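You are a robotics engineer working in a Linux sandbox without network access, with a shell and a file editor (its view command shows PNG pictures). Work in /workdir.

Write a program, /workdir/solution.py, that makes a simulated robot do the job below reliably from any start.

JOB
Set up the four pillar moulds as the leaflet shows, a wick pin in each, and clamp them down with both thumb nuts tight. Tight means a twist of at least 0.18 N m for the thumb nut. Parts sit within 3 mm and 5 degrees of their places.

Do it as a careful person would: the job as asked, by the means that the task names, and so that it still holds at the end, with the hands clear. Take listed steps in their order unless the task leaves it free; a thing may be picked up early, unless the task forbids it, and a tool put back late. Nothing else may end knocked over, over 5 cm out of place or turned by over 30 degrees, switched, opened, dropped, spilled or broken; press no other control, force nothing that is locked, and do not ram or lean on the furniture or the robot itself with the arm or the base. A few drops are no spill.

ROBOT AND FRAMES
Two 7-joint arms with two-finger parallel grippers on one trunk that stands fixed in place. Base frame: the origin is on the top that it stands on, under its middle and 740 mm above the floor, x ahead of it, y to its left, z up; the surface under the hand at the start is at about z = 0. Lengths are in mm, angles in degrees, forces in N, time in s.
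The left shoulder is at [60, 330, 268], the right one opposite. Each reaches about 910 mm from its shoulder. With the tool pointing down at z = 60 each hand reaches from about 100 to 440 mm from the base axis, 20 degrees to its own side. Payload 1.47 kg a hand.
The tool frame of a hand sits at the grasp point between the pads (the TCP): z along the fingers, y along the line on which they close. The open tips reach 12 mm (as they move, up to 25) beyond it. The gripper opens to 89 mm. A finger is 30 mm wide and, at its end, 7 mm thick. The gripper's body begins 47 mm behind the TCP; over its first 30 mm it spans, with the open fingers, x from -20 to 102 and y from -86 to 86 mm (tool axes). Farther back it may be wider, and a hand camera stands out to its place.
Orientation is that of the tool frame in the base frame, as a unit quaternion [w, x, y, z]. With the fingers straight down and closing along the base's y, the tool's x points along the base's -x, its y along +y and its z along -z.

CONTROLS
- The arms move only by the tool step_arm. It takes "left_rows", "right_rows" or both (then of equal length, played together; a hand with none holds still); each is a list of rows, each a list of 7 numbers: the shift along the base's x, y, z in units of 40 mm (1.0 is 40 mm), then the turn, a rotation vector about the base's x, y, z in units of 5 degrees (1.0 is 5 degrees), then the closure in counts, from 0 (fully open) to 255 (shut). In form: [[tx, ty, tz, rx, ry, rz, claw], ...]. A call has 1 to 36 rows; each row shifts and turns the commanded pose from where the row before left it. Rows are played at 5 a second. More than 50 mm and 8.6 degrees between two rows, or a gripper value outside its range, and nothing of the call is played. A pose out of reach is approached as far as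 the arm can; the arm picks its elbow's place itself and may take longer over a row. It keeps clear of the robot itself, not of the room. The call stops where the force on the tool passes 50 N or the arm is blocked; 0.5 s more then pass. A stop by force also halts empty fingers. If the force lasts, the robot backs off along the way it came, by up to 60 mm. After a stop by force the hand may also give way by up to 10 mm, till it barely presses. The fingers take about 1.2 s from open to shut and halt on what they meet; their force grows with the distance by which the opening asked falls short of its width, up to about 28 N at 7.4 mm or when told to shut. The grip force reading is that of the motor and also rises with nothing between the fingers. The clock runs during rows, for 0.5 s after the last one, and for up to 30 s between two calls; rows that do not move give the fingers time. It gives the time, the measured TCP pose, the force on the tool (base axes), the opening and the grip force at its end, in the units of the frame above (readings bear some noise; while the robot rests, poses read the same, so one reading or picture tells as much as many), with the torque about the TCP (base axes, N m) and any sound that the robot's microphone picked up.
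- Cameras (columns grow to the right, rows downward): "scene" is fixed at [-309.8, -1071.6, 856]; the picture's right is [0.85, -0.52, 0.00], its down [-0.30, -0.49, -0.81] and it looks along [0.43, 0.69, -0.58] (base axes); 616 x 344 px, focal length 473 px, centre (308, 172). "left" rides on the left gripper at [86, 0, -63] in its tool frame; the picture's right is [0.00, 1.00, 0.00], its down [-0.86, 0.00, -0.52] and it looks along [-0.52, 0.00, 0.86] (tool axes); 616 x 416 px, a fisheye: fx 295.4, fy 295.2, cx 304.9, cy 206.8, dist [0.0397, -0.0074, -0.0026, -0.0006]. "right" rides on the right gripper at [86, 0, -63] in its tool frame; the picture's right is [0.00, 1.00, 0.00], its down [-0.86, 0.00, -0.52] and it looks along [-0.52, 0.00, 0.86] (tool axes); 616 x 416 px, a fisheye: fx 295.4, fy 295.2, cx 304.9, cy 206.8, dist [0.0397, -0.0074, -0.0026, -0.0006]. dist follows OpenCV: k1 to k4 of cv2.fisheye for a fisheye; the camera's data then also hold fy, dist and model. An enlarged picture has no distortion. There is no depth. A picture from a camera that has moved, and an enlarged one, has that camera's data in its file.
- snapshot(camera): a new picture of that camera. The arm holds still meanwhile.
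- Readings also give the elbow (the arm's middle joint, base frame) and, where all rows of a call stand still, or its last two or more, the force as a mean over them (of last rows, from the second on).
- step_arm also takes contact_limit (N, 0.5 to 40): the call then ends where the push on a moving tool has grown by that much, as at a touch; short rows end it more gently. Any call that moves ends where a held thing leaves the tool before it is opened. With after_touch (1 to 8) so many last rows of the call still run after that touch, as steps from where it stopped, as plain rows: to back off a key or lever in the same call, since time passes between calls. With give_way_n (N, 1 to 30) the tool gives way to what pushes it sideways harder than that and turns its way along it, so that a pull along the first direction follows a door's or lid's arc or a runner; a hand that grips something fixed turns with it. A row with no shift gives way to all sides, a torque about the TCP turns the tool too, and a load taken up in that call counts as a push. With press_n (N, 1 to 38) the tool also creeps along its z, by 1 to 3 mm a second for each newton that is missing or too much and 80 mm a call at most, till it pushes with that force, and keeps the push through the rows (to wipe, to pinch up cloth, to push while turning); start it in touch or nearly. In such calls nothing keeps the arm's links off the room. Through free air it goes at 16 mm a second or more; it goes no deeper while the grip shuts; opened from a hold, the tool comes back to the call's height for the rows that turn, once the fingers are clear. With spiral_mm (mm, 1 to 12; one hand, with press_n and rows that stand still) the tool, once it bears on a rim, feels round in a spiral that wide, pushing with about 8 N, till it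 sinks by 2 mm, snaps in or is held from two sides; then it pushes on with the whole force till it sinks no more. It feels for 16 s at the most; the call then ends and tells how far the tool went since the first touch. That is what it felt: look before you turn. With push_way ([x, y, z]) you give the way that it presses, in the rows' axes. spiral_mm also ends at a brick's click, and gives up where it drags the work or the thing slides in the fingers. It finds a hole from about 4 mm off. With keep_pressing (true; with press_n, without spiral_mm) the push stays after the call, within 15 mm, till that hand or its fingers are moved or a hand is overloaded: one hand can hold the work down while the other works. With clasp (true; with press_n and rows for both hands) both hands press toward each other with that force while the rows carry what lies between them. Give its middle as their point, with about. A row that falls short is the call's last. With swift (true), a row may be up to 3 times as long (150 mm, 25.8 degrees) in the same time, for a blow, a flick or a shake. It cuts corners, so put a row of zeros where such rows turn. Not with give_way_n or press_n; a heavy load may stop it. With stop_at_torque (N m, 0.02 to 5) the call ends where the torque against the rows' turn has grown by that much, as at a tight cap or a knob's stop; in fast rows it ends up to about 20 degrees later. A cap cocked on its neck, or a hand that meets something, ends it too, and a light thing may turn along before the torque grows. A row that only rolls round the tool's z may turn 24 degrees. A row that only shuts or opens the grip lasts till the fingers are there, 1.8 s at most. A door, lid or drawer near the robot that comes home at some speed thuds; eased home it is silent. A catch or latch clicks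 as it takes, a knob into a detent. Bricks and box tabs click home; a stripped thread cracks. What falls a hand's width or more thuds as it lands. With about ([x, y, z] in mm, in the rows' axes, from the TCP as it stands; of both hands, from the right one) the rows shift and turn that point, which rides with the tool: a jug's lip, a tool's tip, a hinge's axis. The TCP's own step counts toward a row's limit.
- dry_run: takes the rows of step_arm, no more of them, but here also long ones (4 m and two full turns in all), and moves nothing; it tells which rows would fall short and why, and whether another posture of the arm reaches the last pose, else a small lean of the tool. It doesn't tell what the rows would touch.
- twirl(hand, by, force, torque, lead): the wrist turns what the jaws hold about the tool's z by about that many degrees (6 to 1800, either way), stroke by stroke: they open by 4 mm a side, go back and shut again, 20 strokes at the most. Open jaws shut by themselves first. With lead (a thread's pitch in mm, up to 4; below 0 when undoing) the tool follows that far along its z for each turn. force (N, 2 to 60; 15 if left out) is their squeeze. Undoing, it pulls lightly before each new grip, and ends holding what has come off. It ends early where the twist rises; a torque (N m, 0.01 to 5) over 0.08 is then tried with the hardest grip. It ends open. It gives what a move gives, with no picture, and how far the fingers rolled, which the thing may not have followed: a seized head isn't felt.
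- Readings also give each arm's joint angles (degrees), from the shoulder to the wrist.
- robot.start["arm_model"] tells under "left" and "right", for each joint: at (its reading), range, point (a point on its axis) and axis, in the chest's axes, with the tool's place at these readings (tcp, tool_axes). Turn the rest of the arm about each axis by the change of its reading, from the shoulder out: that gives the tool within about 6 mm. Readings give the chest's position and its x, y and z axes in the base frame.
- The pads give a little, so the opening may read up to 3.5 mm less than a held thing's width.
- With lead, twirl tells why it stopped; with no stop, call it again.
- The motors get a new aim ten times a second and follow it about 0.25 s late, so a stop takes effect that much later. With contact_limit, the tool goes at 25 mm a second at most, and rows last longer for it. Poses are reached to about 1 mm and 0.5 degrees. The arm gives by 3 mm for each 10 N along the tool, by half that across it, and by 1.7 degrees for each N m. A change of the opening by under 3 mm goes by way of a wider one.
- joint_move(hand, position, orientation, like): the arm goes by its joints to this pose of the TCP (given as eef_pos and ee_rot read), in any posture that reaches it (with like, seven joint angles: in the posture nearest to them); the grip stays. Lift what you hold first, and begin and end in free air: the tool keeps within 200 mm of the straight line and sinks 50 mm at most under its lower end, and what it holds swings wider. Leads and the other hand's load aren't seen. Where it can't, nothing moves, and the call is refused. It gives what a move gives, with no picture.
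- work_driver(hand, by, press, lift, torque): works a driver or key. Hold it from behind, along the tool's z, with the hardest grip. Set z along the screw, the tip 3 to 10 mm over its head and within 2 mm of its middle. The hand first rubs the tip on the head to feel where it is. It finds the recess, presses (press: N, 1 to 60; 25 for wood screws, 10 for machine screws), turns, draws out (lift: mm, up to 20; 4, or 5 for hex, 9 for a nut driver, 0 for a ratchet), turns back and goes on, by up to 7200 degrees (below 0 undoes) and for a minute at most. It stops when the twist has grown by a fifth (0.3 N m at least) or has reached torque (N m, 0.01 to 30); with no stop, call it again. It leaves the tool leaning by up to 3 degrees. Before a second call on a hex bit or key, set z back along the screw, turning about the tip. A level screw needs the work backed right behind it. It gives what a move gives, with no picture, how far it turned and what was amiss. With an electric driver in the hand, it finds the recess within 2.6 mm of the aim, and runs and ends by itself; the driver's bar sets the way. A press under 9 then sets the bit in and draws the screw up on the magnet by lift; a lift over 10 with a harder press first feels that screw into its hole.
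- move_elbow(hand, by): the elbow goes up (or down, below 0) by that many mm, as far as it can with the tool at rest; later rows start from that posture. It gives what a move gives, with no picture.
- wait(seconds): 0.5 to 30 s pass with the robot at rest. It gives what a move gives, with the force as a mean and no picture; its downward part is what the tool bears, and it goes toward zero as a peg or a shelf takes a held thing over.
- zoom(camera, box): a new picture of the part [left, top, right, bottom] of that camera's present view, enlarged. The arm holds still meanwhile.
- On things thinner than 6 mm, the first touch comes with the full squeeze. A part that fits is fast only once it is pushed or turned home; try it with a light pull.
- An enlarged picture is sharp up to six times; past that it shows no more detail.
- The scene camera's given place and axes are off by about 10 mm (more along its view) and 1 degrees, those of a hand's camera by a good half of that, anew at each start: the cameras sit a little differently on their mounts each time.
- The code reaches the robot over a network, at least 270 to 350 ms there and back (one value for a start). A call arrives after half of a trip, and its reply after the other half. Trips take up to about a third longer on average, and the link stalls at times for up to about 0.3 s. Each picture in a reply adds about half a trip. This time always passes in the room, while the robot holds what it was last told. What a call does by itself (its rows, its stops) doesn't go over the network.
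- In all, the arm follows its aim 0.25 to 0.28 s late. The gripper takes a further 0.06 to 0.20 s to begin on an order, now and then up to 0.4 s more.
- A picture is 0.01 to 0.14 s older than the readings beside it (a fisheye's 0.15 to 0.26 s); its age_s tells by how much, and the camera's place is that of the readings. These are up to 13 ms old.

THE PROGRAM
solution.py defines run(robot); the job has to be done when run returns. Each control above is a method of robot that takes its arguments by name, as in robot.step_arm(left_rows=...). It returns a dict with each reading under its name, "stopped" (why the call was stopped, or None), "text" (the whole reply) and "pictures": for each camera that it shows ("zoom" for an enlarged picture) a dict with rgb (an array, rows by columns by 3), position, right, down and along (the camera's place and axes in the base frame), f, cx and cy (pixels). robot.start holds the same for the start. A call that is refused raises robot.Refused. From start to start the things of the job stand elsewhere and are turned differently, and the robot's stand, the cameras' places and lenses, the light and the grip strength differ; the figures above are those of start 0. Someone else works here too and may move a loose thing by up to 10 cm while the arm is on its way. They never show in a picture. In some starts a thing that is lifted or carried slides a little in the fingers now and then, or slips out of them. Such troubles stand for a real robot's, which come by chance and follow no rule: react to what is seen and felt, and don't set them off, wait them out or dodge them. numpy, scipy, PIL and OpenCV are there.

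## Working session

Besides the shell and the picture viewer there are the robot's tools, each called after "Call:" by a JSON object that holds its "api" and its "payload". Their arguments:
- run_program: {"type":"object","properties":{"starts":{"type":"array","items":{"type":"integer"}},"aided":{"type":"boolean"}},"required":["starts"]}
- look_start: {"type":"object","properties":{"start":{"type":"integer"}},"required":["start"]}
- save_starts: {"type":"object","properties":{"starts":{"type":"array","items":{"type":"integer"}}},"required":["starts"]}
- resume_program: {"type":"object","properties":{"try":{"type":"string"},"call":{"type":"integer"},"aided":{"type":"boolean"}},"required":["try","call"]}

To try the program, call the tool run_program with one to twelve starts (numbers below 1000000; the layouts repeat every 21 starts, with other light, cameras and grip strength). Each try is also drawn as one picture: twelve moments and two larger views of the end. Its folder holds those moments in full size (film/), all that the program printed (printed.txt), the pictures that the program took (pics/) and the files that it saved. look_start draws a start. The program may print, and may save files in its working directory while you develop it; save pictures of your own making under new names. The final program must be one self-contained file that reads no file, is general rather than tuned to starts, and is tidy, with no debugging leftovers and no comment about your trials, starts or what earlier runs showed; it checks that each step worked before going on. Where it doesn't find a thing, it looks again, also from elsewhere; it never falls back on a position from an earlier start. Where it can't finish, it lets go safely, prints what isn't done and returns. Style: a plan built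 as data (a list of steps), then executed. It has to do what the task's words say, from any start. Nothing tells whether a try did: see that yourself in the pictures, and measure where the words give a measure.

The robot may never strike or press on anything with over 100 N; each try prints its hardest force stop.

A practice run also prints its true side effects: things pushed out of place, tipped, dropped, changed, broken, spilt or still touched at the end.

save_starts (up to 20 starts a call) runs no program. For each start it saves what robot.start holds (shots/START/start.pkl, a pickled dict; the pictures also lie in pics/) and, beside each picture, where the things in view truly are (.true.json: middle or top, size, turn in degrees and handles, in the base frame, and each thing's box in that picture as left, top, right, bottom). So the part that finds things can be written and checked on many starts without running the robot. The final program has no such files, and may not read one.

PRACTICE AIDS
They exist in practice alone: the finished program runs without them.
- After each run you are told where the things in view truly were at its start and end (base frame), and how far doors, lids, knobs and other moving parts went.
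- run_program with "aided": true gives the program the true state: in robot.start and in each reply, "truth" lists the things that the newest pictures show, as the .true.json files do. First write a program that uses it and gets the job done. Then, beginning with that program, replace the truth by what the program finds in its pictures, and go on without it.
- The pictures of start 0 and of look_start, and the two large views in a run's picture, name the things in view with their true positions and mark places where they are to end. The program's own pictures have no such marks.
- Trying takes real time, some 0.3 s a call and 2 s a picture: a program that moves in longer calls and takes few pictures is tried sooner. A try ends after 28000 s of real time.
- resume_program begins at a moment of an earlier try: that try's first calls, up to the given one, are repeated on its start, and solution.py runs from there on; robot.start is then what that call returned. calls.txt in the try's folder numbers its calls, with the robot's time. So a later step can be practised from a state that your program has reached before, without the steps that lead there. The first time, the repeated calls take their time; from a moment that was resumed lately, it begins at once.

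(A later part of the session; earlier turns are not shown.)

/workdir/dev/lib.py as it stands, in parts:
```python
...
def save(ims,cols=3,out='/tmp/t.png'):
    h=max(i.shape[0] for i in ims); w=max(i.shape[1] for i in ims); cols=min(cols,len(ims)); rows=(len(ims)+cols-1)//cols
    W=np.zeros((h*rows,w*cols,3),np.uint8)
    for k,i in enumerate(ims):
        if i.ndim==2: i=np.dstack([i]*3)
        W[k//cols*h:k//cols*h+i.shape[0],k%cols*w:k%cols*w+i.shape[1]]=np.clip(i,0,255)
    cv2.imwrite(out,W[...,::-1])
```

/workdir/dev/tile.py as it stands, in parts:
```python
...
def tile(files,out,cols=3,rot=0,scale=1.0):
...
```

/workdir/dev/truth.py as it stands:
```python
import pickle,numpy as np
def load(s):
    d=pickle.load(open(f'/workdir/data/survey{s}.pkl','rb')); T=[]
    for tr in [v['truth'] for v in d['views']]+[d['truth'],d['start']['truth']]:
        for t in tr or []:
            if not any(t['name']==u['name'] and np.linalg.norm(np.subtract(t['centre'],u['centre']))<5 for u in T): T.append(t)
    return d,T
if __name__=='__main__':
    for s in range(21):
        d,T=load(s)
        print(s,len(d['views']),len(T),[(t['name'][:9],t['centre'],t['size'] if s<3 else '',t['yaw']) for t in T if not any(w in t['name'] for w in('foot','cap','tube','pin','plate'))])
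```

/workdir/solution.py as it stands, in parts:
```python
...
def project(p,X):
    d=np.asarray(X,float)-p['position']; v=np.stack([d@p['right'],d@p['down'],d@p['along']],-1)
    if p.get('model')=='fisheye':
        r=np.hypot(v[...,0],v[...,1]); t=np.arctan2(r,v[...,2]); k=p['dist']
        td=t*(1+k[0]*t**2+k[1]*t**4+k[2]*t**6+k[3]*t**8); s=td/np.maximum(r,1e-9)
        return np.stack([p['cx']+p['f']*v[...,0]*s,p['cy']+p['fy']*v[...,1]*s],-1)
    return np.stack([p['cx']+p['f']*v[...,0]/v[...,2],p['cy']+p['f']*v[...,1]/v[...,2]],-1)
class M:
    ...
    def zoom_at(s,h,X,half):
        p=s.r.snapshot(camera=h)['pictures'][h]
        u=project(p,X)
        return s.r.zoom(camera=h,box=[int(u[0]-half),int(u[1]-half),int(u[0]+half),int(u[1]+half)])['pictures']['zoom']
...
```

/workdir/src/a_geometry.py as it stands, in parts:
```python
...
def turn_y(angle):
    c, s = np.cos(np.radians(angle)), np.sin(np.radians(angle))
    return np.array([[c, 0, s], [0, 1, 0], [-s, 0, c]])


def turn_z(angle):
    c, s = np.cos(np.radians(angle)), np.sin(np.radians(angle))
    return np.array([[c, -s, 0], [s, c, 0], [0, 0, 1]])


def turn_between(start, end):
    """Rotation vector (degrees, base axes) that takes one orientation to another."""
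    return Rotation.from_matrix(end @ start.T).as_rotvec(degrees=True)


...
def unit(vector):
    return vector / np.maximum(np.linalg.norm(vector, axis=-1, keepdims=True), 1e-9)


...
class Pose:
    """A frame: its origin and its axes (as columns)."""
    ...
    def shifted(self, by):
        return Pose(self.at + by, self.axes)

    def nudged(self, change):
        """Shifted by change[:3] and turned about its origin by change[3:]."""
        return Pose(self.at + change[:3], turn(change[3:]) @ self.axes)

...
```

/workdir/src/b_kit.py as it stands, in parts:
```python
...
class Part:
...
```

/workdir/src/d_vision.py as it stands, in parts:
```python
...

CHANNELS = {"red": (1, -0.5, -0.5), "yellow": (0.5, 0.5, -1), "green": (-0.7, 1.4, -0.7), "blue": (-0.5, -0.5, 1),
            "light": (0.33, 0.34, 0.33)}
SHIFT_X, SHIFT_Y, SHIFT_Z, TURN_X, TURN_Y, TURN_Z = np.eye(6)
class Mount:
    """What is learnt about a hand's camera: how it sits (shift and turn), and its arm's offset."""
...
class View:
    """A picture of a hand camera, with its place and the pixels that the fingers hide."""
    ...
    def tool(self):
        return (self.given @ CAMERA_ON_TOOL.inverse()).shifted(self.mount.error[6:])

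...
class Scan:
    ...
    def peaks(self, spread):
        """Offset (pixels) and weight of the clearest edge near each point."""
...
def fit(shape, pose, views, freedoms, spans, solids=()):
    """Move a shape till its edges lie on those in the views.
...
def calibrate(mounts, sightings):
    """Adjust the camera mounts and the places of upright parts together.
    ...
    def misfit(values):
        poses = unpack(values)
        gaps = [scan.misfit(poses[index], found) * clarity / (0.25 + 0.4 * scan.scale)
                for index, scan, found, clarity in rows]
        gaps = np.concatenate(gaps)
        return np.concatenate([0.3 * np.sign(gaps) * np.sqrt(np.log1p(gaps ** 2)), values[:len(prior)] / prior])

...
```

View /tmp/t.png

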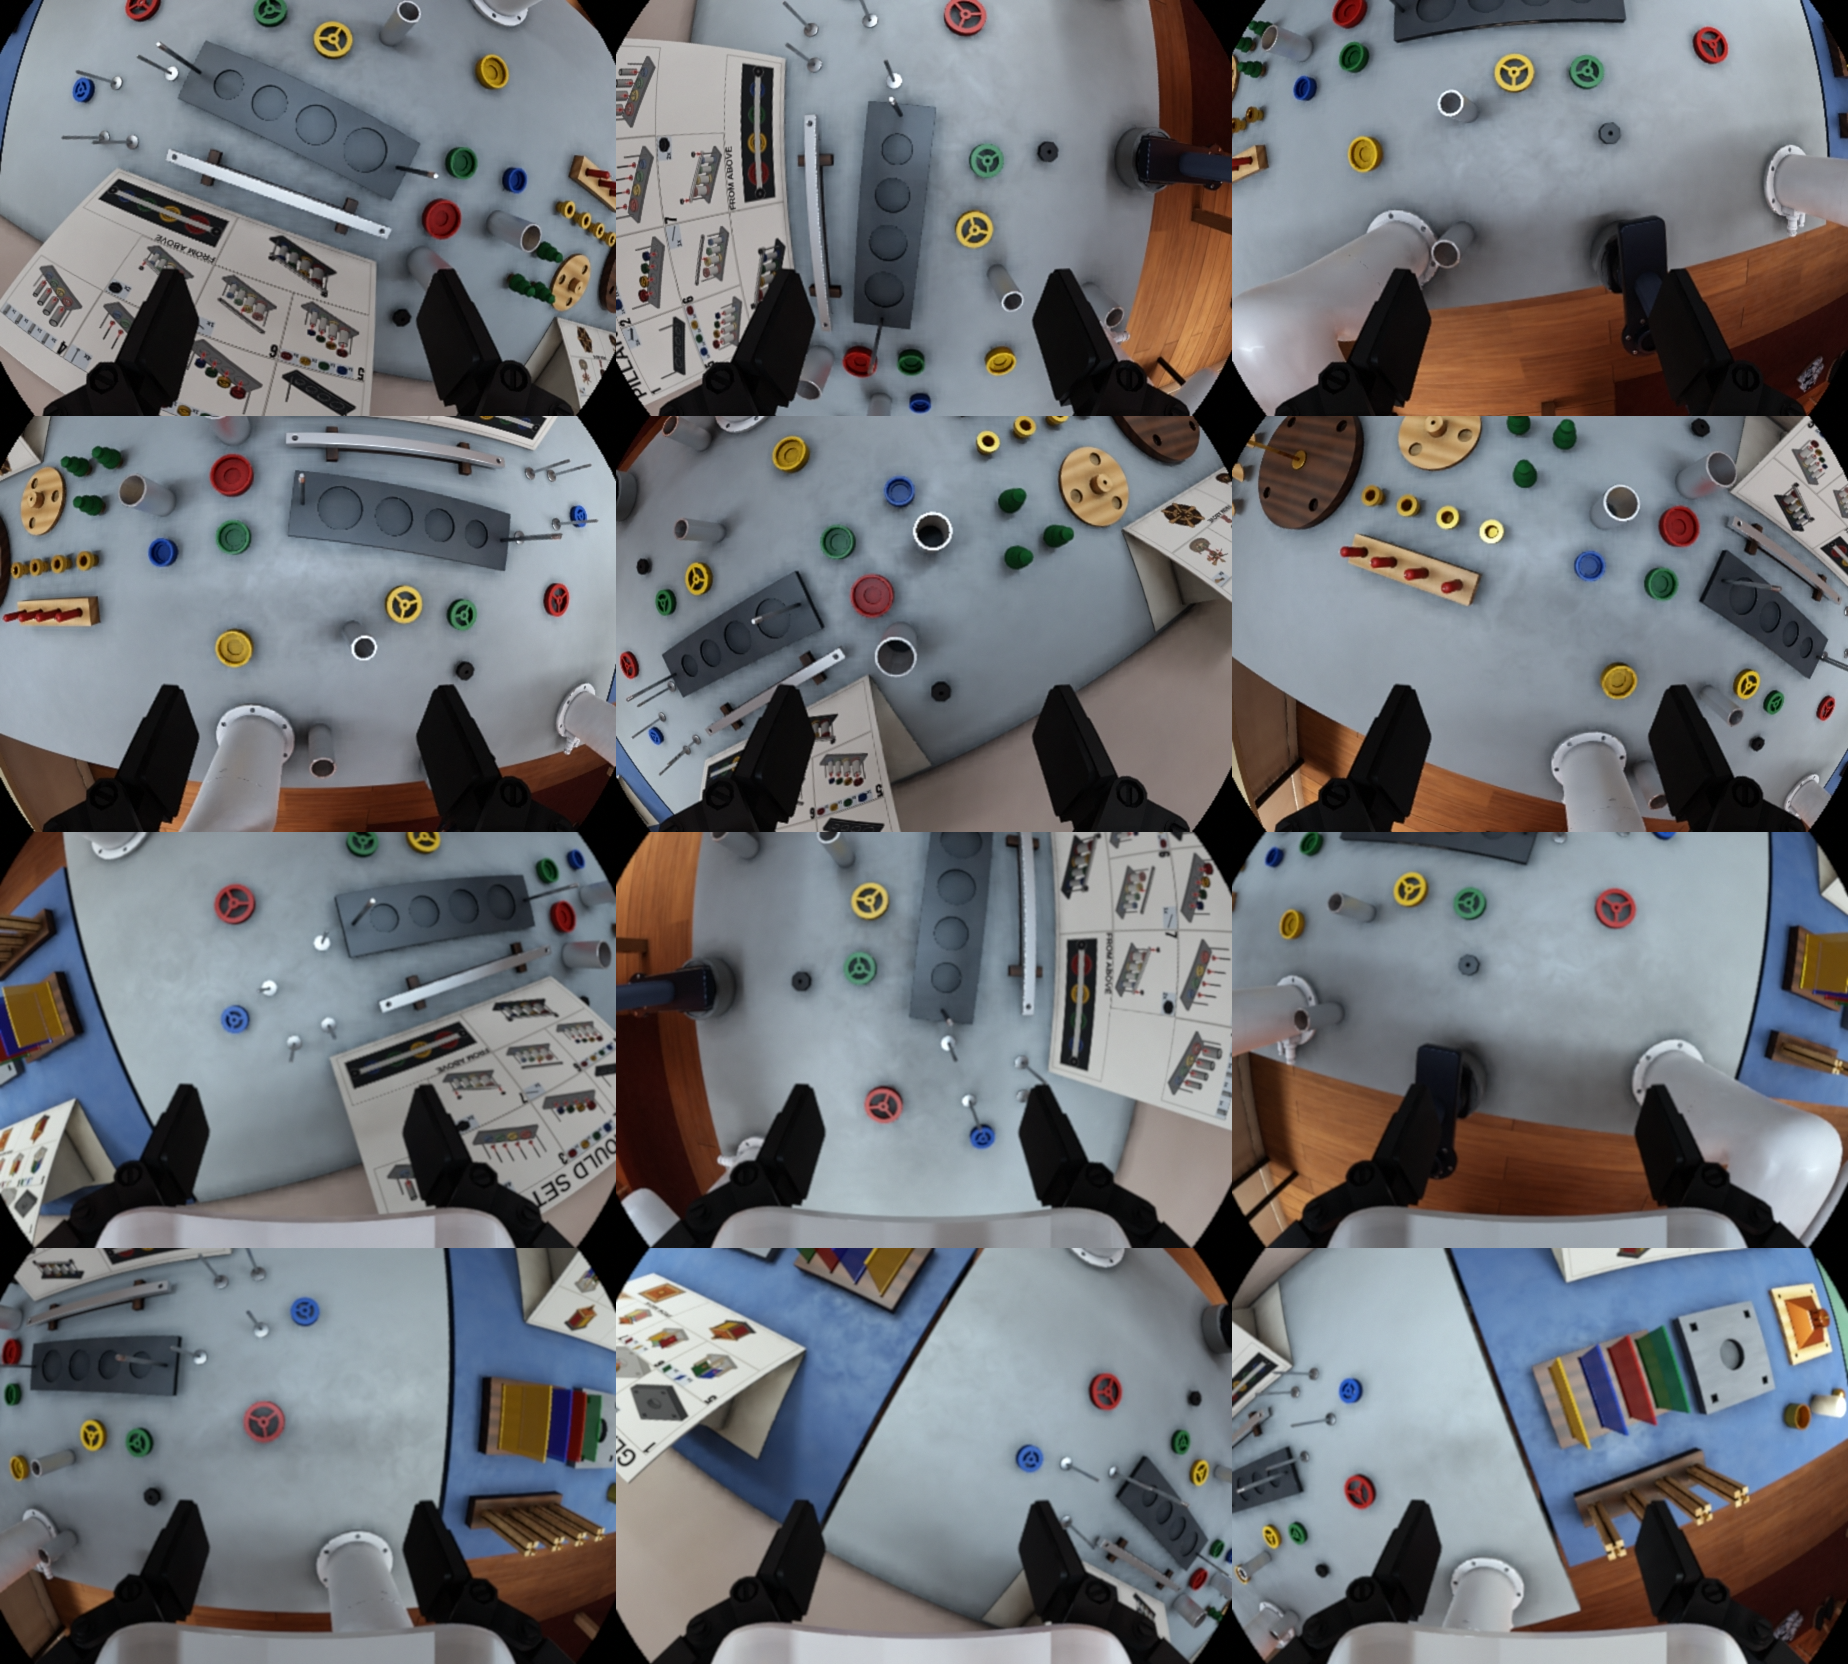

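```bash
cd /workdir; cat > /tmp/g.py <<'E'
import sys; sys.path.insert(0,'/workdir/dev')
from lib import *
s=1
d,T=load(s); mounts={'left':Mount(),'right':Mount()}
views=[View(v['pic'],mounts[v['hand']]) for v in d['views']]
parts=[(Part(t['name'].split()[-1],t['name'].split()[0],Pose([*t['centre'][:2],0])),t) for t in T if t['name'].split()[-1] in('foot','cap')]
for p,t in parts[:4]:
    for i,v in enumerate(views):
        f=fit(p.shape,p.pose,[v],[SHIFT_X,SHIFT_Y],[12,12])
        if f.scans:
            sc=f.scans[0]; off,w=sc.peaks(0.25)
            print(p,i,round(f.quality,2),f.points,round(sc.share,2),round(sc.scale,2),f.pose.at-p.pose.at,'w',w.mean().round(2),'off',off.mean().round(2),off.std().round(2),sc.strength.max(1).mean().round(1))
E
python3 /tmp/g.py
```

```text
red foot 0 0.78 72 1.0 1.55 [-2.48  0.34  0.  ] w 1.0 off -0.64 0.88 12.3
red foot 1 0.89 72 1.0 1.84 [ 0.69 -1.05  0.  ] w 0.97 off -0.41 0.89 9.5
red foot 2 1.0 46 0.64 1.87 [6.75 0.94 0.  ] w 1.0 off -0.2 0.32 11.5
red foot 3 0.67 72 1.0 1.47 [ 3.19 -0.77  0.  ] w 1.0 off -0.84 1.28 13.7
red foot 4 1.0 72 1.0 1.37 [-3.89 -0.84  0.  ] w 1.0 off -0.11 0.28 11.4
red foot 5 0.85 72 1.0 1.53 [ 1.95 -2.5   0.  ] w 1.0 off -0.54 0.76 13.1
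red foot 6 0.46 72 1.0 2.1 [-1.26 -6.72  0.  ] w 1.0 off -1.25 1.11 9.1
red foot 9 0.76 34 0.47 2.44 [ 2.1  -3.42  0.  ] w 1.0 off -0.66 1.18 9.4
red foot 10 0.51 72 1.0 2.92 [ -2.1 -18.8   0. ] w 1.0 off -1.22 1.23 8.3
red cap 0 0.71 34 0.47 1.83 [ -9.53 -13.99   0.  ] w 0.94 off -0.46 1.32 13.1
red cap 1 0.88 51 0.71 1.53 [-3.51 -8.47  0.  ] w 1.0 off -0.19 0.56 9.5
red cap 2 0.6 72 1.0 1.74 [ 1.22 -4.5   0.  ] w 1.0 off -1.08 1.31 13.0
red cap 3 0.71 72 1.0 2.03 [-0.15 -5.14  0.  ] w 1.0 off -0.95 1.18 11.8
red cap 4 0.57 72 1.0 2.58 [-8.23 -7.65  0.  ] w 1.0 off -1.14 1.25 11.1
red cap 5 0.56 72 1.0 2.78 [-0.67 -5.74  0.  ] w 1.0 off -1.18 1.22 10.2
red cap 6 0.54 72 1.0 1.46 [-2.54  2.64  0.  ] w 0.99 off -1.28 1.47 9.6
red cap 7 0.53 72 1.0 1.51 [1.52 5.83 0.  ] w 0.99 off -1.25 1.43 7.9
red cap 8 0.56 72 1.0 1.46 [ 2.2  -0.97  0.  ] w 1.0 off -1.29 1.26 10.3
red cap 9 0.56 72 1.0 1.38 [ 3.57 -2.35  0.  ] w 1.0 off -0.92 0.92 8.4
red cap 10 0.44 72 1.0 1.66 [  0.34 -10.9    0.  ] w 1.0 off -1.56 1.38 10.8
red cap 11 0.42 72 1.0 1.73 [  5.54 -19.24   0.  ] w 1.0 off -1.76 1.45 10.7
yellow foot 0 0.88 72 1.0 1.72 [-4.5   1.71  0.  ] w 1.0 off -0.65 0.8 12.3
yellow foot 1 0.92 72 1.0 1.86 [-0.43  0.17  0.  ] w 1.0 off -0.61 0.6 11.2
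yellow foot 2 0.86 72 1.0 1.61 [3.37 0.44 0.  ] w 1.0 off -0.56 0.81 12.5
yellow foot 3 0.68 72 1.0 1.45 [ 1.68 -0.39  0.  ] w 1.0 off -0.82 1.23 12.3
yellow foot 4 0.89 72 1.0 1.61 [-5.77 -0.42  0.  ] w 1.0 off -0.55 0.76 12.3
yellow foot 5 0.85 72 1.0 1.52 [ 0.64 -2.13  0.  ] w 1.0 off -0.59 0.99 12.7
yellow foot 8 0.43 72 1.0 2.01 [  1.11 -15.49   0.  ] w 1.0 off -1.35 1.09 10.0
yellow foot 9 0.44 72 1.0 2.46 [ 4.63 -6.51  0.  ] w 0.67 off -0.31 1.76 5.6
yellow cap 0 0.74 72 1.0 1.47 [-4.4  -1.58  0.  ] w 1.0 off -0.55 0.8 12.1
yellow cap 1 0.92 72 1.0 1.44 [-0.93 -2.92  0.  ] w 1.0 off -0.24 0.42 11.1
yellow cap 2 0.97 72 1.0 1.42 [ 2.9  -2.55  0.  ] w 1.0 off -0.18 0.37 11.4
yellow cap 3 0.79 72 1.0 1.46 [ 1.22 -3.22  0.  ] w 1.0 off -0.34 0.53 10.8
yellow cap 4 0.74 72 1.0 1.84 [-6.32 -3.3   0.  ] w 1.0 off -0.9 1.19 14.1
yellow cap 5 0.75 72 1.0 1.96 [ 0.37 -3.97  0.  ] w 1.0 off -0.89 1.16 13.3
yellow cap 6 0.78 36 0.5 1.66 [-2.45  0.46  0.  ] w 1.0 off -0.56 1.07 11.6
yellow cap 7 0.57 72 1.0 1.44 [2.15 1.18 0.  ] w 1.0 off -1.02 1.09 9.3
yellow cap 8 0.49 72 1.0 1.57 [ -0.58 -11.92   0.  ] w 1.0 off -1.48 1.33 12.1
yellow cap 9 0.42 72 1.0 1.8 [  5.17 -19.61   0.  ] w 1.0 off -1.67 1.39 12.2
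yellow cap 10 0.44 72 1.0 2.31 [ -0.22 -19.36   0.  ] w 1.0 off -1.5 1.32 11.3
yellow cap 11 0.28 72 1.0 2.49 [  5.67 -20.06   0.  ] w 0.99 off -1.37 1.74 10.8
```

```bash
cd /workdir; cat > /tmp/a.py <<'E'
import sys; sys.path.insert(0,'/workdir/dev')
from lib import *
L=pickle.load(open('runs/006_start1/looks.pkl','rb'))
for i,l in enumerate(L): print(i,l[0],l[1]['position'],l[1]['f'],l[1]['along'])
save([l[1]['rgb'] for l in L],4)
E
python3 /tmp/a.py; ls runs
```

```text
0 [454, 351, 10] [452.3 350.4 277.7] 1788.3 [ 0.  0. -1.]
1 [454, 351, 10] [308.3 402.4 232.6] 1788.3 [ 0.54 -0.2  -0.82]
2 [351, 453, 10] [351.1 451.5 280.2] 1788.3 [-0.01  0.   -1.  ]
3 [351, 453, 10] [195.8 452.2 231.3] 1788.3 [ 0.57 -0.01 -0.82]
4 [526, 352, 60] [524.5 353.1 330.3] 1788.3 [-0.01  0.   -1.  ]
5 [276, 113, 10] [275.6 114.  280.9] 1788.3 [-0. -0. -1.]
6 [276, 113, 10] [154.6 181.  242.9] 1788.3 [ 0.44 -0.26 -0.86]
7 [409, 255, 110] [242.5 194.  258.7] 1788.3 [ 0.72  0.26 -0.64]
8 [394, 106, 10] [393.9 104.4 390.1] 560.9 [ 0.    0.01 -1.  ]
9 [394, 106, 10] [197.9 104.5 335. ] 560.9 [ 0.51 -0.   -0.86]
10 [389, -92, 50] [260.8  39.1 234.4] 1255.7 [ 0.5  -0.5  -0.71]
11 [590, 400, 10] [444.3 398.9 249.7] 1788.3 [ 0.52  0.   -0.85]
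002_start1
004_start1
005_start1
006_start1
007_start3
008_start0
009_start1
009_start2
009_start3
009_start4
009_start5
009_start6
009_start7
009_start8
010_start10
010_start11
010_start12
010_start13
010_start14
010_start15
010_start16
010_start17
010_start18
010_start19
010_start20
010_start9
011_start1
```

View /tmp/t.png

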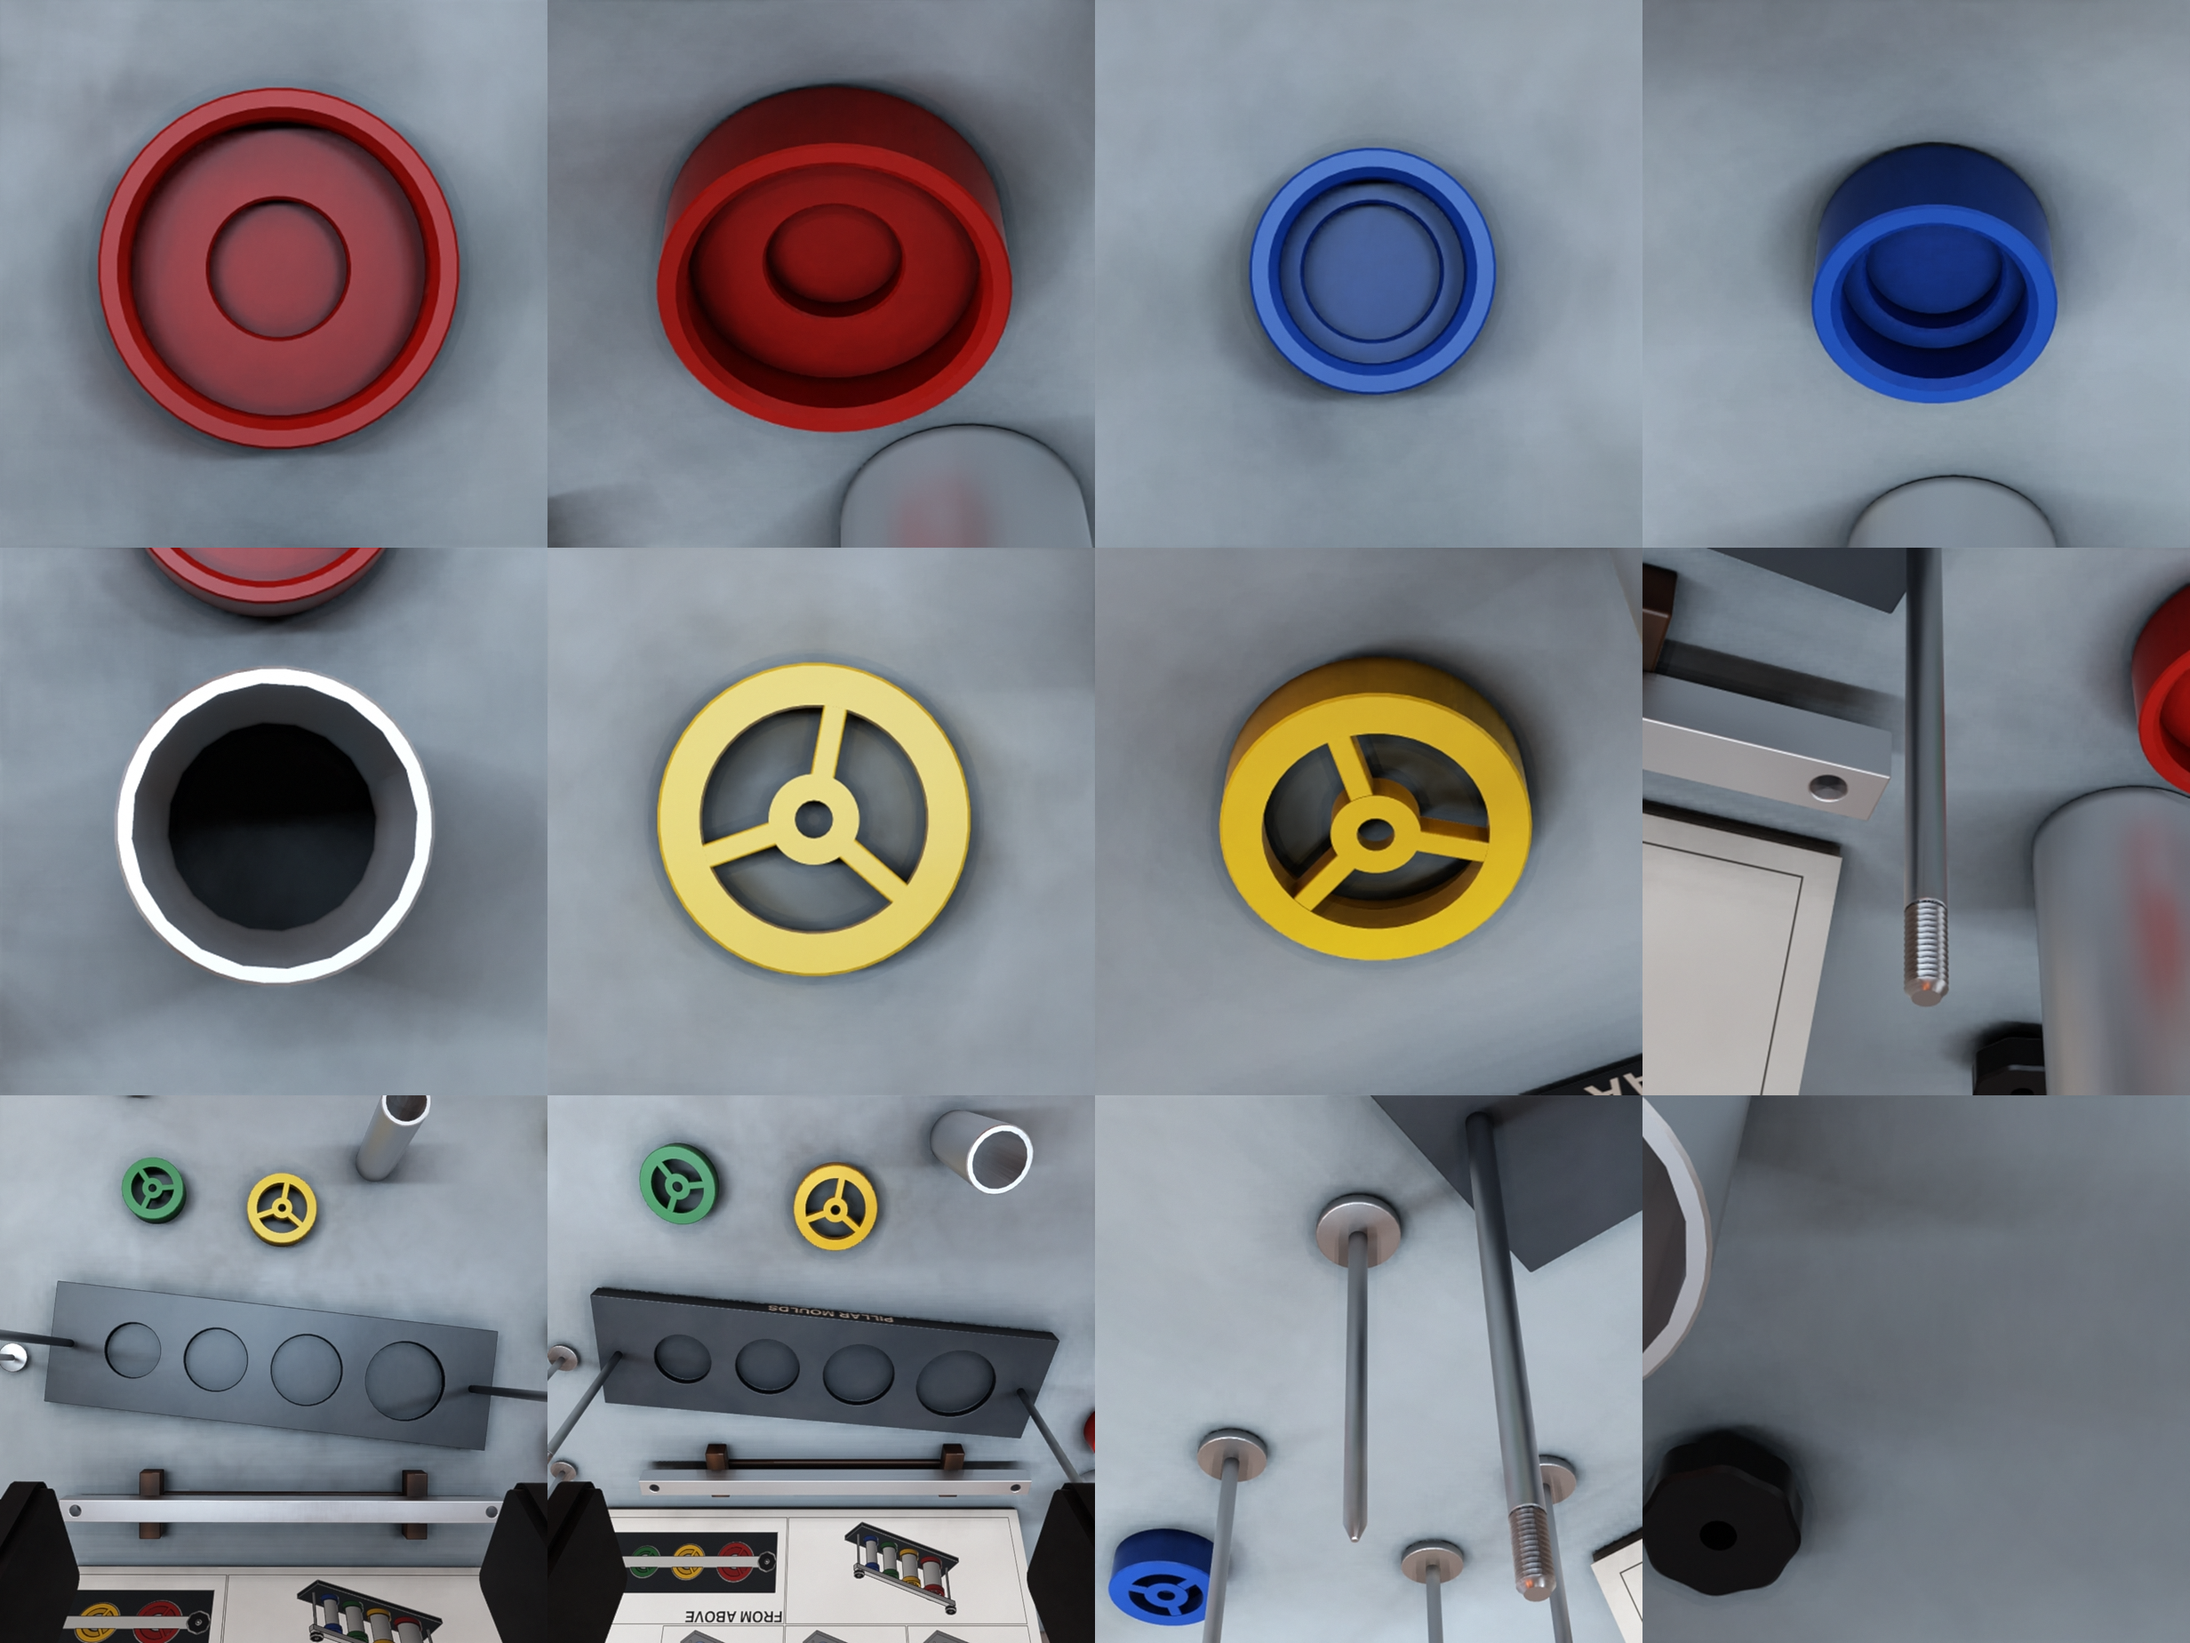

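```bash
cd /workdir; python3 - <<'E'
import re
s=open('src/d_vision.py').read()
a=s.index('CHANNELS ='); b=s.index('SHIFT_X,')
s=s[:a]+'''CHANNELS = {"red": (0.45, -0.55, -0.55), "yellow": (0.15, 0.15, -1.0), "green": (-0.9, 0.5, -0.25),
            "blue": (-0.75, -0.35, 0.45), "light": (0.33, 0.34, 0.33)}
'''+s[b:]
s=s.replace("values[:len(prior)] / prior])","values[:len(prior)] / prior,\n                               values[len(prior):] / 20])")
open('src/d_vision.py','w').write(s)
E
cat > /tmp/g.py <<'E'
import sys; sys.path.insert(0,'/workdir/dev')
from lib import *
for s in range(0,8):
    t0=time.time()
    d,T=load(s); mounts={'left':Mount(),'right':Mount()}
    views=[View(v['pic'],mounts[v['hand']]) for v in d['views']]
    parts=[(Part(t['name'].split()[-1],t['name'].split()[0],Pose([*t['centre'][:2],0])),t) for t in T if t['name'].split()[-1] in('foot','cap')]
    for span in (12,3,1.5):
        S=[];Q=[];O={}
        for p,t in parts:
            sc=[]
            for v in views:
                f=fit(p.shape,p.pose,[v],[SHIFT_X,SHIFT_Y],[span,span])
                if f.points and f.scans[0].share>0.8 and f.scans[0].scale<1.9:
                    Q.append(f.quality)
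                    if f.quality>0.7: sc+=f.scans; O.setdefault(p.colour,[]).append(f.scans[0].peaks(.25)[0].mean())
            S.append((p,sc))
        calibrate(list(mounts.values()),S)
    E=np.array([p.pose.at[:2]-t['centre'][:2] for p,t in parts])
    print(s,sum(len(x[1]) for x in S),len(Q),np.mean(Q).round(2),{k:round(float(np.mean(v)),2) for k,v in O.items()},'err',E.mean(0),E.std(0),round(time.time()-t0,1))
    print('    ',mounts['left'].error,mounts['right'].error)
E
python3 /tmp/g.py
```

```text
0 34 36 0.95 {'red': -0.2, 'yellow': 0.07, 'green': -0.18, 'blue': -0.29} err [0.38 0.17] [0.53 0.24] 3.4
     [-1.32  2.02 -6.66 -0.02  0.31  0.13 -0.03 -0.2   0.11] [ 3.87  2.53 -5.91 -0.31 -0.67 -0.21  0.04  0.21  0.1 ]
1 35 42 0.87 {'red': -0.31, 'yellow': 0.11, 'green': -0.12, 'blue': -0.22} err [-0.54 -1.27] [0.29 0.5 ] 3.7
     [-0.35  1.79  3.64 -0.01  0.08 -0.2   0.13  0.21 -0.05] [  0.23   5.48 -13.73  -0.16  -0.25  -0.07  -0.12  -0.2    0.23]
2 34 36 0.94 {'red': -0.22, 'yellow': -0.12, 'green': -0.16, 'blue': -0.2} err [ 1.46 -0.66] [0.35 0.41] 3.9
     [ 1.25 -5.22 -3.33  0.24 -0.25  0.47 -0.37  0.05  0.03] [ 6.36  0.7   1.75 -0.24  0.44  0.19  0.38 -0.04 -0.02]
3 35 48 0.84 {'red': -0.28, 'yellow': -0.12, 'green': -0.4, 'blue': -0.2} err [-0.85 -0.81] [0.32 0.64] 4.3
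     [-2.1  -0.34 -8.7  -0.29  0.15 -0.16 -0.08  0.19  0.13] [-1.54  7.28 -1.54  0.3   0.37  0.24  0.09 -0.18  0.05]
4 28 38 0.84 {'red': -0.27, 'yellow': 0.06, 'green': -0.18, 'blue': -0.42} err [-0.07 -0.02] [0.28 0.52] 3.7
     [-4.17 -3.28 -5.03  0.3   0.34 -0.27 -0.07  0.08  0.07] [ 1.19  0.6  -1.13  0.3  -0.43 -0.56  0.08 -0.08  0.02]
5 23 29 0.84 {'red': -0.39, 'yellow': -0.26, 'green': -0.33, 'blue': -0.37} err [ 0.2  -0.76] [0.64 0.48] 2.1
     [ 4.41 -6.18 -8.57  0.34  0.47  0.92 -0.21  0.28  0.11] [  5.75   2.92 -10.35  -0.26   0.27   0.12   0.21  -0.28   0.17]
6 34 36 0.9 {'red': -0.29, 'yellow': -0.11, 'green': -0.18, 'blue': -0.44} err [-0.53 -1.47] [0.24 1.09] 2.8
     [-0.63  1.18 -2.91  0.36  0.27  0.14  0.13  0.21  0.05] [ 1.65  1.28  2.19 -0.4  -0.    0.21 -0.12 -0.2  -0.03]
7 30 35 0.88 {'red': -0.28, 'yellow': -0.37, 'green': -0.11, 'blue': -0.4} err [ 0.78 -1.06] [0.95 0.39] 2.5
     [ 1.76  0.59 -3.87 -0.39  0.08  0.17 -0.15  0.22  0.06] [-0.45  1.61  2.06  0.41 -0.03  0.04  0.16 -0.21 -0.03]
```

```bash
cd /workdir
cat > /tmp/a.py <<'E'
import sys; sys.path.insert(0,'/workdir/dev')
from lib import *
names=set()
for s in range(21):
    d,T=load(s)
    for t in T:
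        if not any(w in t['name'] for w in('foot','cap','tube','pin','plate')): print(s,t)
print({k:(v if k!='rgb' else 0) for k,v in d['views'][0]['pic'].items()})
print([k for k in d['start']])
E
python3 /tmp/a.py | cut -c1-420; sed -n 1,60p runs/011_start1/calls.txt | cut -c1-200 | head -8; ls runs/011_start1
```

```text
{'position': array([428.9, 130.5, 410.5]), 'right': array([-0.34,  0.94, -0.  ]), 'down': array([0.92, 0.33, 0.19]), 'along': array([ 0.18,  0.07, -0.98]), 'f': 295.4, 'cx': 304.9, 'cy': 206.8, 'fy': 295.2, 'dist': array([ 0.04, -0.01, -0.  , -0.  ]), 'model': 'fisheye', 'age_s': 0.222, 'rgb': 0}
['stopped', 'text', 'time', 'left_eef_pos', 'left_ee_rot', 'left_ft_force', 'left_torque', 'left_grip_width', 'left_finger_force', 'left_joint angles', 'left_elbow', 'right_eef_pos', 'right_ee_rot', 'right_ft_force', 'right_torque', 'right_grip_width', 'right_finger_force', 'right_joint angles', 'right_elbow', 'chest position', 'chest axes', 'truth', 'pictures', 'arm_model']
1 4.5 s joint_move
2 9.3 s joint_move
3 9.7 s zoom
4 12.6 s joint_move
5 12.9 s zoom
6 14.5 s step_arm
7 16.0 s step_arm
8 16.3 s zoom
calls.txt
film
film.png
grip.pkl
pics
printed.txt
solution.py
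```

```bash
cd /workdir; cat > src/e_arm.py <<'E'
# ------------------------------------------------------------------ the arms

SIDES = ("left", "right")
SHOULDER = {"left": np.array([60.0, 330, 268]), "right": np.array([60.0, -330, 268])}
JOINT_SIGNS = {"left": np.array([-1, 1, -1, 1, -1, 1, -1]), "right": np.ones(7)}
JOINT_RANGES = np.array([[-175, 175], [-116, 118], [-175, 175], [-3, 181], [-175, 175], [-95, 178], [-175, 175]])
UPPER_ARM, FOREARM, WRIST = np.array([52.5, 0, 293]), np.array([-77.5, 0, 342.5]), np.array([-76, 0, 246.8])
CLAW_STEP = 0.349        # mm of opening for each count of closure


class Trouble(Exception):
    """A step did not go as it should have."""


def tool_pose(at, yaw, tilt=0.0):
    """The tool pointing down; at yaw 0 its camera is on the robot's side, and a tilt lifts the camera."""
    return Pose(at, turn_z(yaw) @ turn_y(tilt) @ POINTING_DOWN)


def posture(side, pose):
    """The easiest elbow-up joint angles for a tool pose and their strain, or None."""
    def about(axis, angles):
        return Rotation.from_rotvec(np.outer(angles, np.eye(3)[axis])).as_matrix()

    def dot(a, b):
        return np.sum(a * b, axis=1, keepdims=True)

    def frame(first, second):
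        return np.stack([first, second, np.cross(first, second)], axis=2)

    roll = np.radians(np.tile(np.arange(-168, 169, 3.0), 2))
    branch = np.repeat([1, -1], len(roll) // 2)[:, None]
    hand = pose.axes @ np.diag([-1, -1, 1]) @ about(2, -roll)
    wrist = pose.at - hand @ WRIST - SHOULDER[side]
    bend = (dot(wrist, wrist)[:, 0] - UPPER_ARM @ UPPER_ARM - FOREARM @ FOREARM) \
        / (2 * np.linalg.norm(UPPER_ARM) * np.linalg.norm(FOREARM))
    elbow = np.arccos(np.clip(bend, -1, 1)) + np.arctan2(*UPPER_ARM[::2]) - np.arctan2(*FOREARM[::2])
    forearm = about(1, elbow)
    line, own_line = unit(wrist), unit(UPPER_ARM + forearm @ FOREARM)
    own_side = forearm[:, :, 2] - dot(forearm[:, :, 2], own_line) * own_line
    pitch_axis = hand[:, :, 1] - dot(hand[:, :, 1], line) * line
    swing = -dot(forearm[:, :, 2], own_line) * dot(hand[:, :, 1], line) \
        / np.sqrt(dot(own_side, own_side) * dot(pitch_axis, pitch_axis) + 1e-12)
    sideways = np.clip(swing, -1, 1) * unit(pitch_axis) \
        + branch * np.sqrt(np.clip(1 - swing ** 2, 0, 1)) * np.cross(line, unit(pitch_axis))
    upper = frame(line, sideways) @ frame(own_line, unit(own_side)).transpose(0, 2, 1)
    rest = (upper @ forearm).transpose(0, 2, 1) @ hand
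    way = np.where(upper[:, 2, 0] > 0, -1, 1)
    joints = np.degrees(np.column_stack([
        np.arctan2(way * upper[:, 1, 2], way * upper[:, 0, 2]), way * np.arccos(np.clip(upper[:, 2, 2], -1, 1)),
        np.arctan2(way * upper[:, 2, 1], -way * upper[:, 2, 0]), elbow,
        np.arctan2(-rest[:, 0, 1], rest[:, 1, 1]), np.arctan2(-rest[:, 2, 0], rest[:, 2, 2]), roll]))
    usable = (np.abs(bend) < 0.995) & (np.abs(swing[:, 0]) <= 1) & ((upper @ UPPER_ARM)[:, 2] > 60) \
        & np.all((joints > JOINT_RANGES[:, 0] + 2) & (joints < JOINT_RANGES[:, 1] - 2), axis=1)
    if not usable.any():
        return None
    size = np.abs(joints[usable])
    strain = size[:, 2] + size[:, 4] + 3 * np.maximum(size[:, 3] - 170, 0) + 2 * np.maximum(45 - size[:, 3], 0) \
        + np.maximum(size[:, 6] - 150, 0)
    return joints[usable][np.argmin(strain)] * JOINT_SIGNS[side], float(strain.min())


class Link:
    """The way to the robot; it keeps the newest readings."""

    def __init__(self, robot):
        self.robot, self.readings = robot, robot.start

    def call(self, control, **arguments):
        reply = getattr(self.robot, control)(**arguments)
        if "left_eef_pos" in reply:
            self.readings = reply
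        return reply


class Arm:
    """One arm with its gripper and camera.  Poses are in the frame that the cameras agree on."""

    def __init__(self, link, side):
        self.link, self.side = link, side
        self.mount = Mount()
        self.claw = 0.0
        self.biases = []
        self.lens = link.readings["pictures"][side]
        self.view_of(self.lens)

    def reading(self, name):
        return np.array(self.link.readings[f"{self.side}_{name}"], float)

    @property
    def bias(self):
        return np.mean(self.biases, axis=0) + self.mount.error[6:]

    @property
    def pose(self):
        axes = Rotation.from_quat(np.roll(self.reading("ee_rot"), -1)).as_matrix()
        return Pose(self.reading("eef_pos") + self.bias, axes)

    @property
    def opening(self):
        return float(self.reading("grip_width"))

    def view_of(self, picture):
        view = View(picture, self.mount, self.opening)
        self.biases.append(view.tool.at - self.mount.error[6:] - self.reading("eef_pos"))
        return view

    def snapshot(self):
        return self.view_of(self.link.call("snapshot", camera=self.side)["pictures"][self.side])

    def zoom(self, points):
        """An enlarged picture that takes in these points."""
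        camera = (self.pose @ CAMERA_ON_TOOL).shifted(-self.mount.error[6:])
        whole = View({**self.lens, "position": camera.at, **dict(zip(("right", "down", "along"), camera.axes.T))},
                     self.mount)
        limit = np.array(whole.rgb.shape[1::-1])
        pixels = np.clip(whole.project(points), 0, limit)
        half = np.clip(np.ptp(pixels, axis=0).max() / 2 + 6, 50, limit[1] / 2)
        middle = np.clip((pixels.min(axis=0) + pixels.max(axis=0)) / 2, half, limit - half)
        box = [int(value) for value in (*(middle - half), *(middle + half))]
        return self.view_of(self.link.call("zoom", camera=self.side, box=box)["pictures"]["zoom"])

    def rows_along(self, poses, stride=42.0, swing=8.0):
        """Rows for step_arm that lead from the present pose through these poses."""
        poses = [self.pose, *poses]
        moves = np.array([[*(b.at - a.at), *turn_between(a.axes, b.axes)] for a, b in zip(poses, poses[1:])])
        lengths = np.maximum(np.linalg.norm(moves[:, :3], axis=1) / stride, np.linalg.norm(moves[:, 3:], axis=1) / swing)
        rows = []
        for move, count in zip(moves, np.maximum(np.ceil(lengths), 1).astype(int)):
            rows += [[*(move[:3] / count / 40), *(move[3:] / count / 5), self.claw]] * count
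        return [[float(value) for value in row] for row in rows]

    def play(self, rows, **options):
        """Play rows; tells why they were stopped, if they were."""
        for first in range(0, len(rows), 36):
            reply = self.link.call("step_arm", **{f"{self.side}_rows": rows[first:first + 36]}, **options)
            if reply["stopped"]:
                return reply["stopped"]
        return None

    def still(self, count=1, **options):
        return self.play([[0, 0, 0, 0, 0, 0, self.claw]] * count, **options)

    def move(self, *poses, stride=42.0, swing=8.0):
        """Go through free air."""
        stopped = self.play(self.rows_along(poses, stride, swing))
        if stopped or np.linalg.norm(self.pose.at - poses[-1].at) > 8:
            raise Trouble(f"the {self.side} arm did not get through ({stopped})")

    def feel(self, pose, limit, stride=4.0):
        """Go toward a pose till the tool meets something; tells whether it did."""
        return self.play(self.rows_along([pose], stride, 2.0), contact_limit=limit) is not None

    def settle(self, pose, within=0.35):
        """Take out what the last move fell short by."""
        for gain in (1.0, 0.7, 0.7):
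            now = self.pose
            change = np.concatenate([pose.at - now.at, turn_between(now.axes, pose.axes)])
            if np.linalg.norm(change * [1, 1, 0.4, 1.2, 1.2, 1.2]) < within:
                return
            self.move(now.nudged(gain * change))

    def reaches(self, poses):
        rows = self.rows_along(poses, 400.0, 60.0)
        reply = self.link.call("dry_run", **{f"{self.side}_rows": rows})
        return "fall short" not in reply["text"]

    def jump(self, pose):
        """Go by the joints into the easiest posture for a pose in free air; tells whether it could."""
        best = posture(self.side, pose)
        if best is None:
            return False
        try:
            reply = self.link.call("joint_move", hand=self.side, position=(pose.at - self.bias).tolist(),
                                   orientation=np.roll(Rotation.from_matrix(pose.axes).as_quat(), 1).tolist(),
                                   like=best[0].tolist())
        except self.link.robot.Refused:
            return False
        if reply["stopped"]:
            raise Trouble(f"the {self.side} arm did not get through ({reply['stopped']})")
        return True

    def aim_fingers(self, opening):
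        """The opening that the next rows ask for."""
        self.claw = float(np.clip((FULL_OPENING - opening) / CLAW_STEP, 0, 255))

    def set_fingers(self, opening):
        self.aim_fingers(opening)
        self.still()


E
cat > dev/build.sh <<'E'
#!/bin/bash
# usage: build.sh [extra.py]  -> solution.py = src/*.py (+ extra)
cd /workdir; cat src/*.py $@ > solution.py; python3 -m py_compile solution.py && wc -l solution.py
E
chmod +x dev/build.sh
cat > /tmp/a.py <<'E'
import sys; sys.path.insert(0,'/workdir/dev')
from lib import *
import types
K=types.SimpleNamespace(); g={'np':np}; exec(open('dev/kin1.py').read(),g)
rng=np.random.default_rng(0); t0=time.time()
for i in range(14):
    side=SIDES[i%2]; p=tool_pose([rng.uniform(100,600),rng.uniform(-400,400),rng.uniform(20,350)],rng.uniform(0,360),rng.choice([0,20,-20]))
    r=posture(side,p); o=g['postures'](side,p.at,p.axes)
    if r: 
        f=g['fk'](side,r[0]); print(r,np.abs(f[0]-p.at).max().round(3),np.abs(f[1]-p.axes).max().round(4),o[0] if o else None)
    else: print(None,len(o))
t0=time.time()
for i in range(100): posture(side,p)
print(time.time()-t0)
E
python3 /tmp/a.py
```

```text
(array([  56.68,   43.63,   -2.  ,   86.91,    1.82,   49.49, -120.  ]), 3.8236861192980394) 0.0 0.0 [  56.68   43.63   -2.     86.91    1.82   49.49 -120.  ]
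None 0
(array([ 15.34,  36.34,  -2.22, 100.69, -12.59,  59.58, 150.  ]), 14.811162748828405) 0.0 0.0 [ 15.34  36.34  -2.22 100.69 -12.59  59.58 150.  ]
(array([  4.74, -13.28,   4.59, 118.2 ,   1.09,  75.04,  -6.  ]), 5.678027927732486) 0.0 0.0 [ 10.12 -13.23  -0.21 118.2   -0.05  75.03  -5.  ]
(array([ 66.57,  14.77,  -2.32, 136.2 ,   1.22,  29.05, -72.  ]), 3.5429028410621077) 0.0 0.0 [ 61.14  14.78   2.89 136.2   -1.52  29.05 -70.  ]
(array([  58.87,   14.99,   -5.4 ,  116.23,  -23.74,   39.49, -108.  ]), 29.137234653382983) 0.0 0.0 [  66.07   15.25  -13.01  116.43  -20.78   38.81 -110.  ]
(array([12.68, 19.9 , -1.83, 91.22, 21.07, 74.03, 72.  ]), 22.904315125863747) 0.0 0.0 [ 1.3  20.18 11.88 91.5  16.39 72.82 75.  ]
(array([ 82.92,  25.28,  -0.58,  87.66,  -9.44,  84.74, 153.  ]), 13.019518017423025) 0.0 0.0 [ 91.79  25.67 -11.77  87.77  -5.19  84.26 150.  ]
(array([ 16.43, -25.17,  -1.58, 123.72, -12.41,  97.67, -36.  ]), 13.9868780124408) 0.0 0.0 [ 19.46 -25.22  -3.95 123.66 -13.14  97.94 -35.  ]
(array([ 81.64,   9.22, -10.28, 122.9 , -20.48,  56.96, 123.  ]), 30.763211785829526) 0.0 0.0 [ 66.74   9.15   5.14 122.71 -23.18  57.8  125.  ]
None 0
(array([  2.59, -20.87,  10.77, 130.57,   8.4 ,  50.36, 168.  ]), 37.16986344320858) 0.0 0.0 [ -5.71 -21.61  18.02 130.43  12.34  50.9  165.  ]
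(array([ 87.69,  25.08, -18.75, 102.07,  14.66,  34.71, 168.  ]), 51.416994120644034) 0.0 0.0 [ 93.18  26.09 -25.06 101.83  19.36  35.44 165.  ]
(array([  74.23,  -27.24,    1.42,  168.83,    1.05,   38.42, -138.  ]), 2.4649554445917152) 0.0 0.0 [  79.02  -27.29   -4.32  168.81   -3.19   38.46 -135.  ]
0.07635688781738281
```

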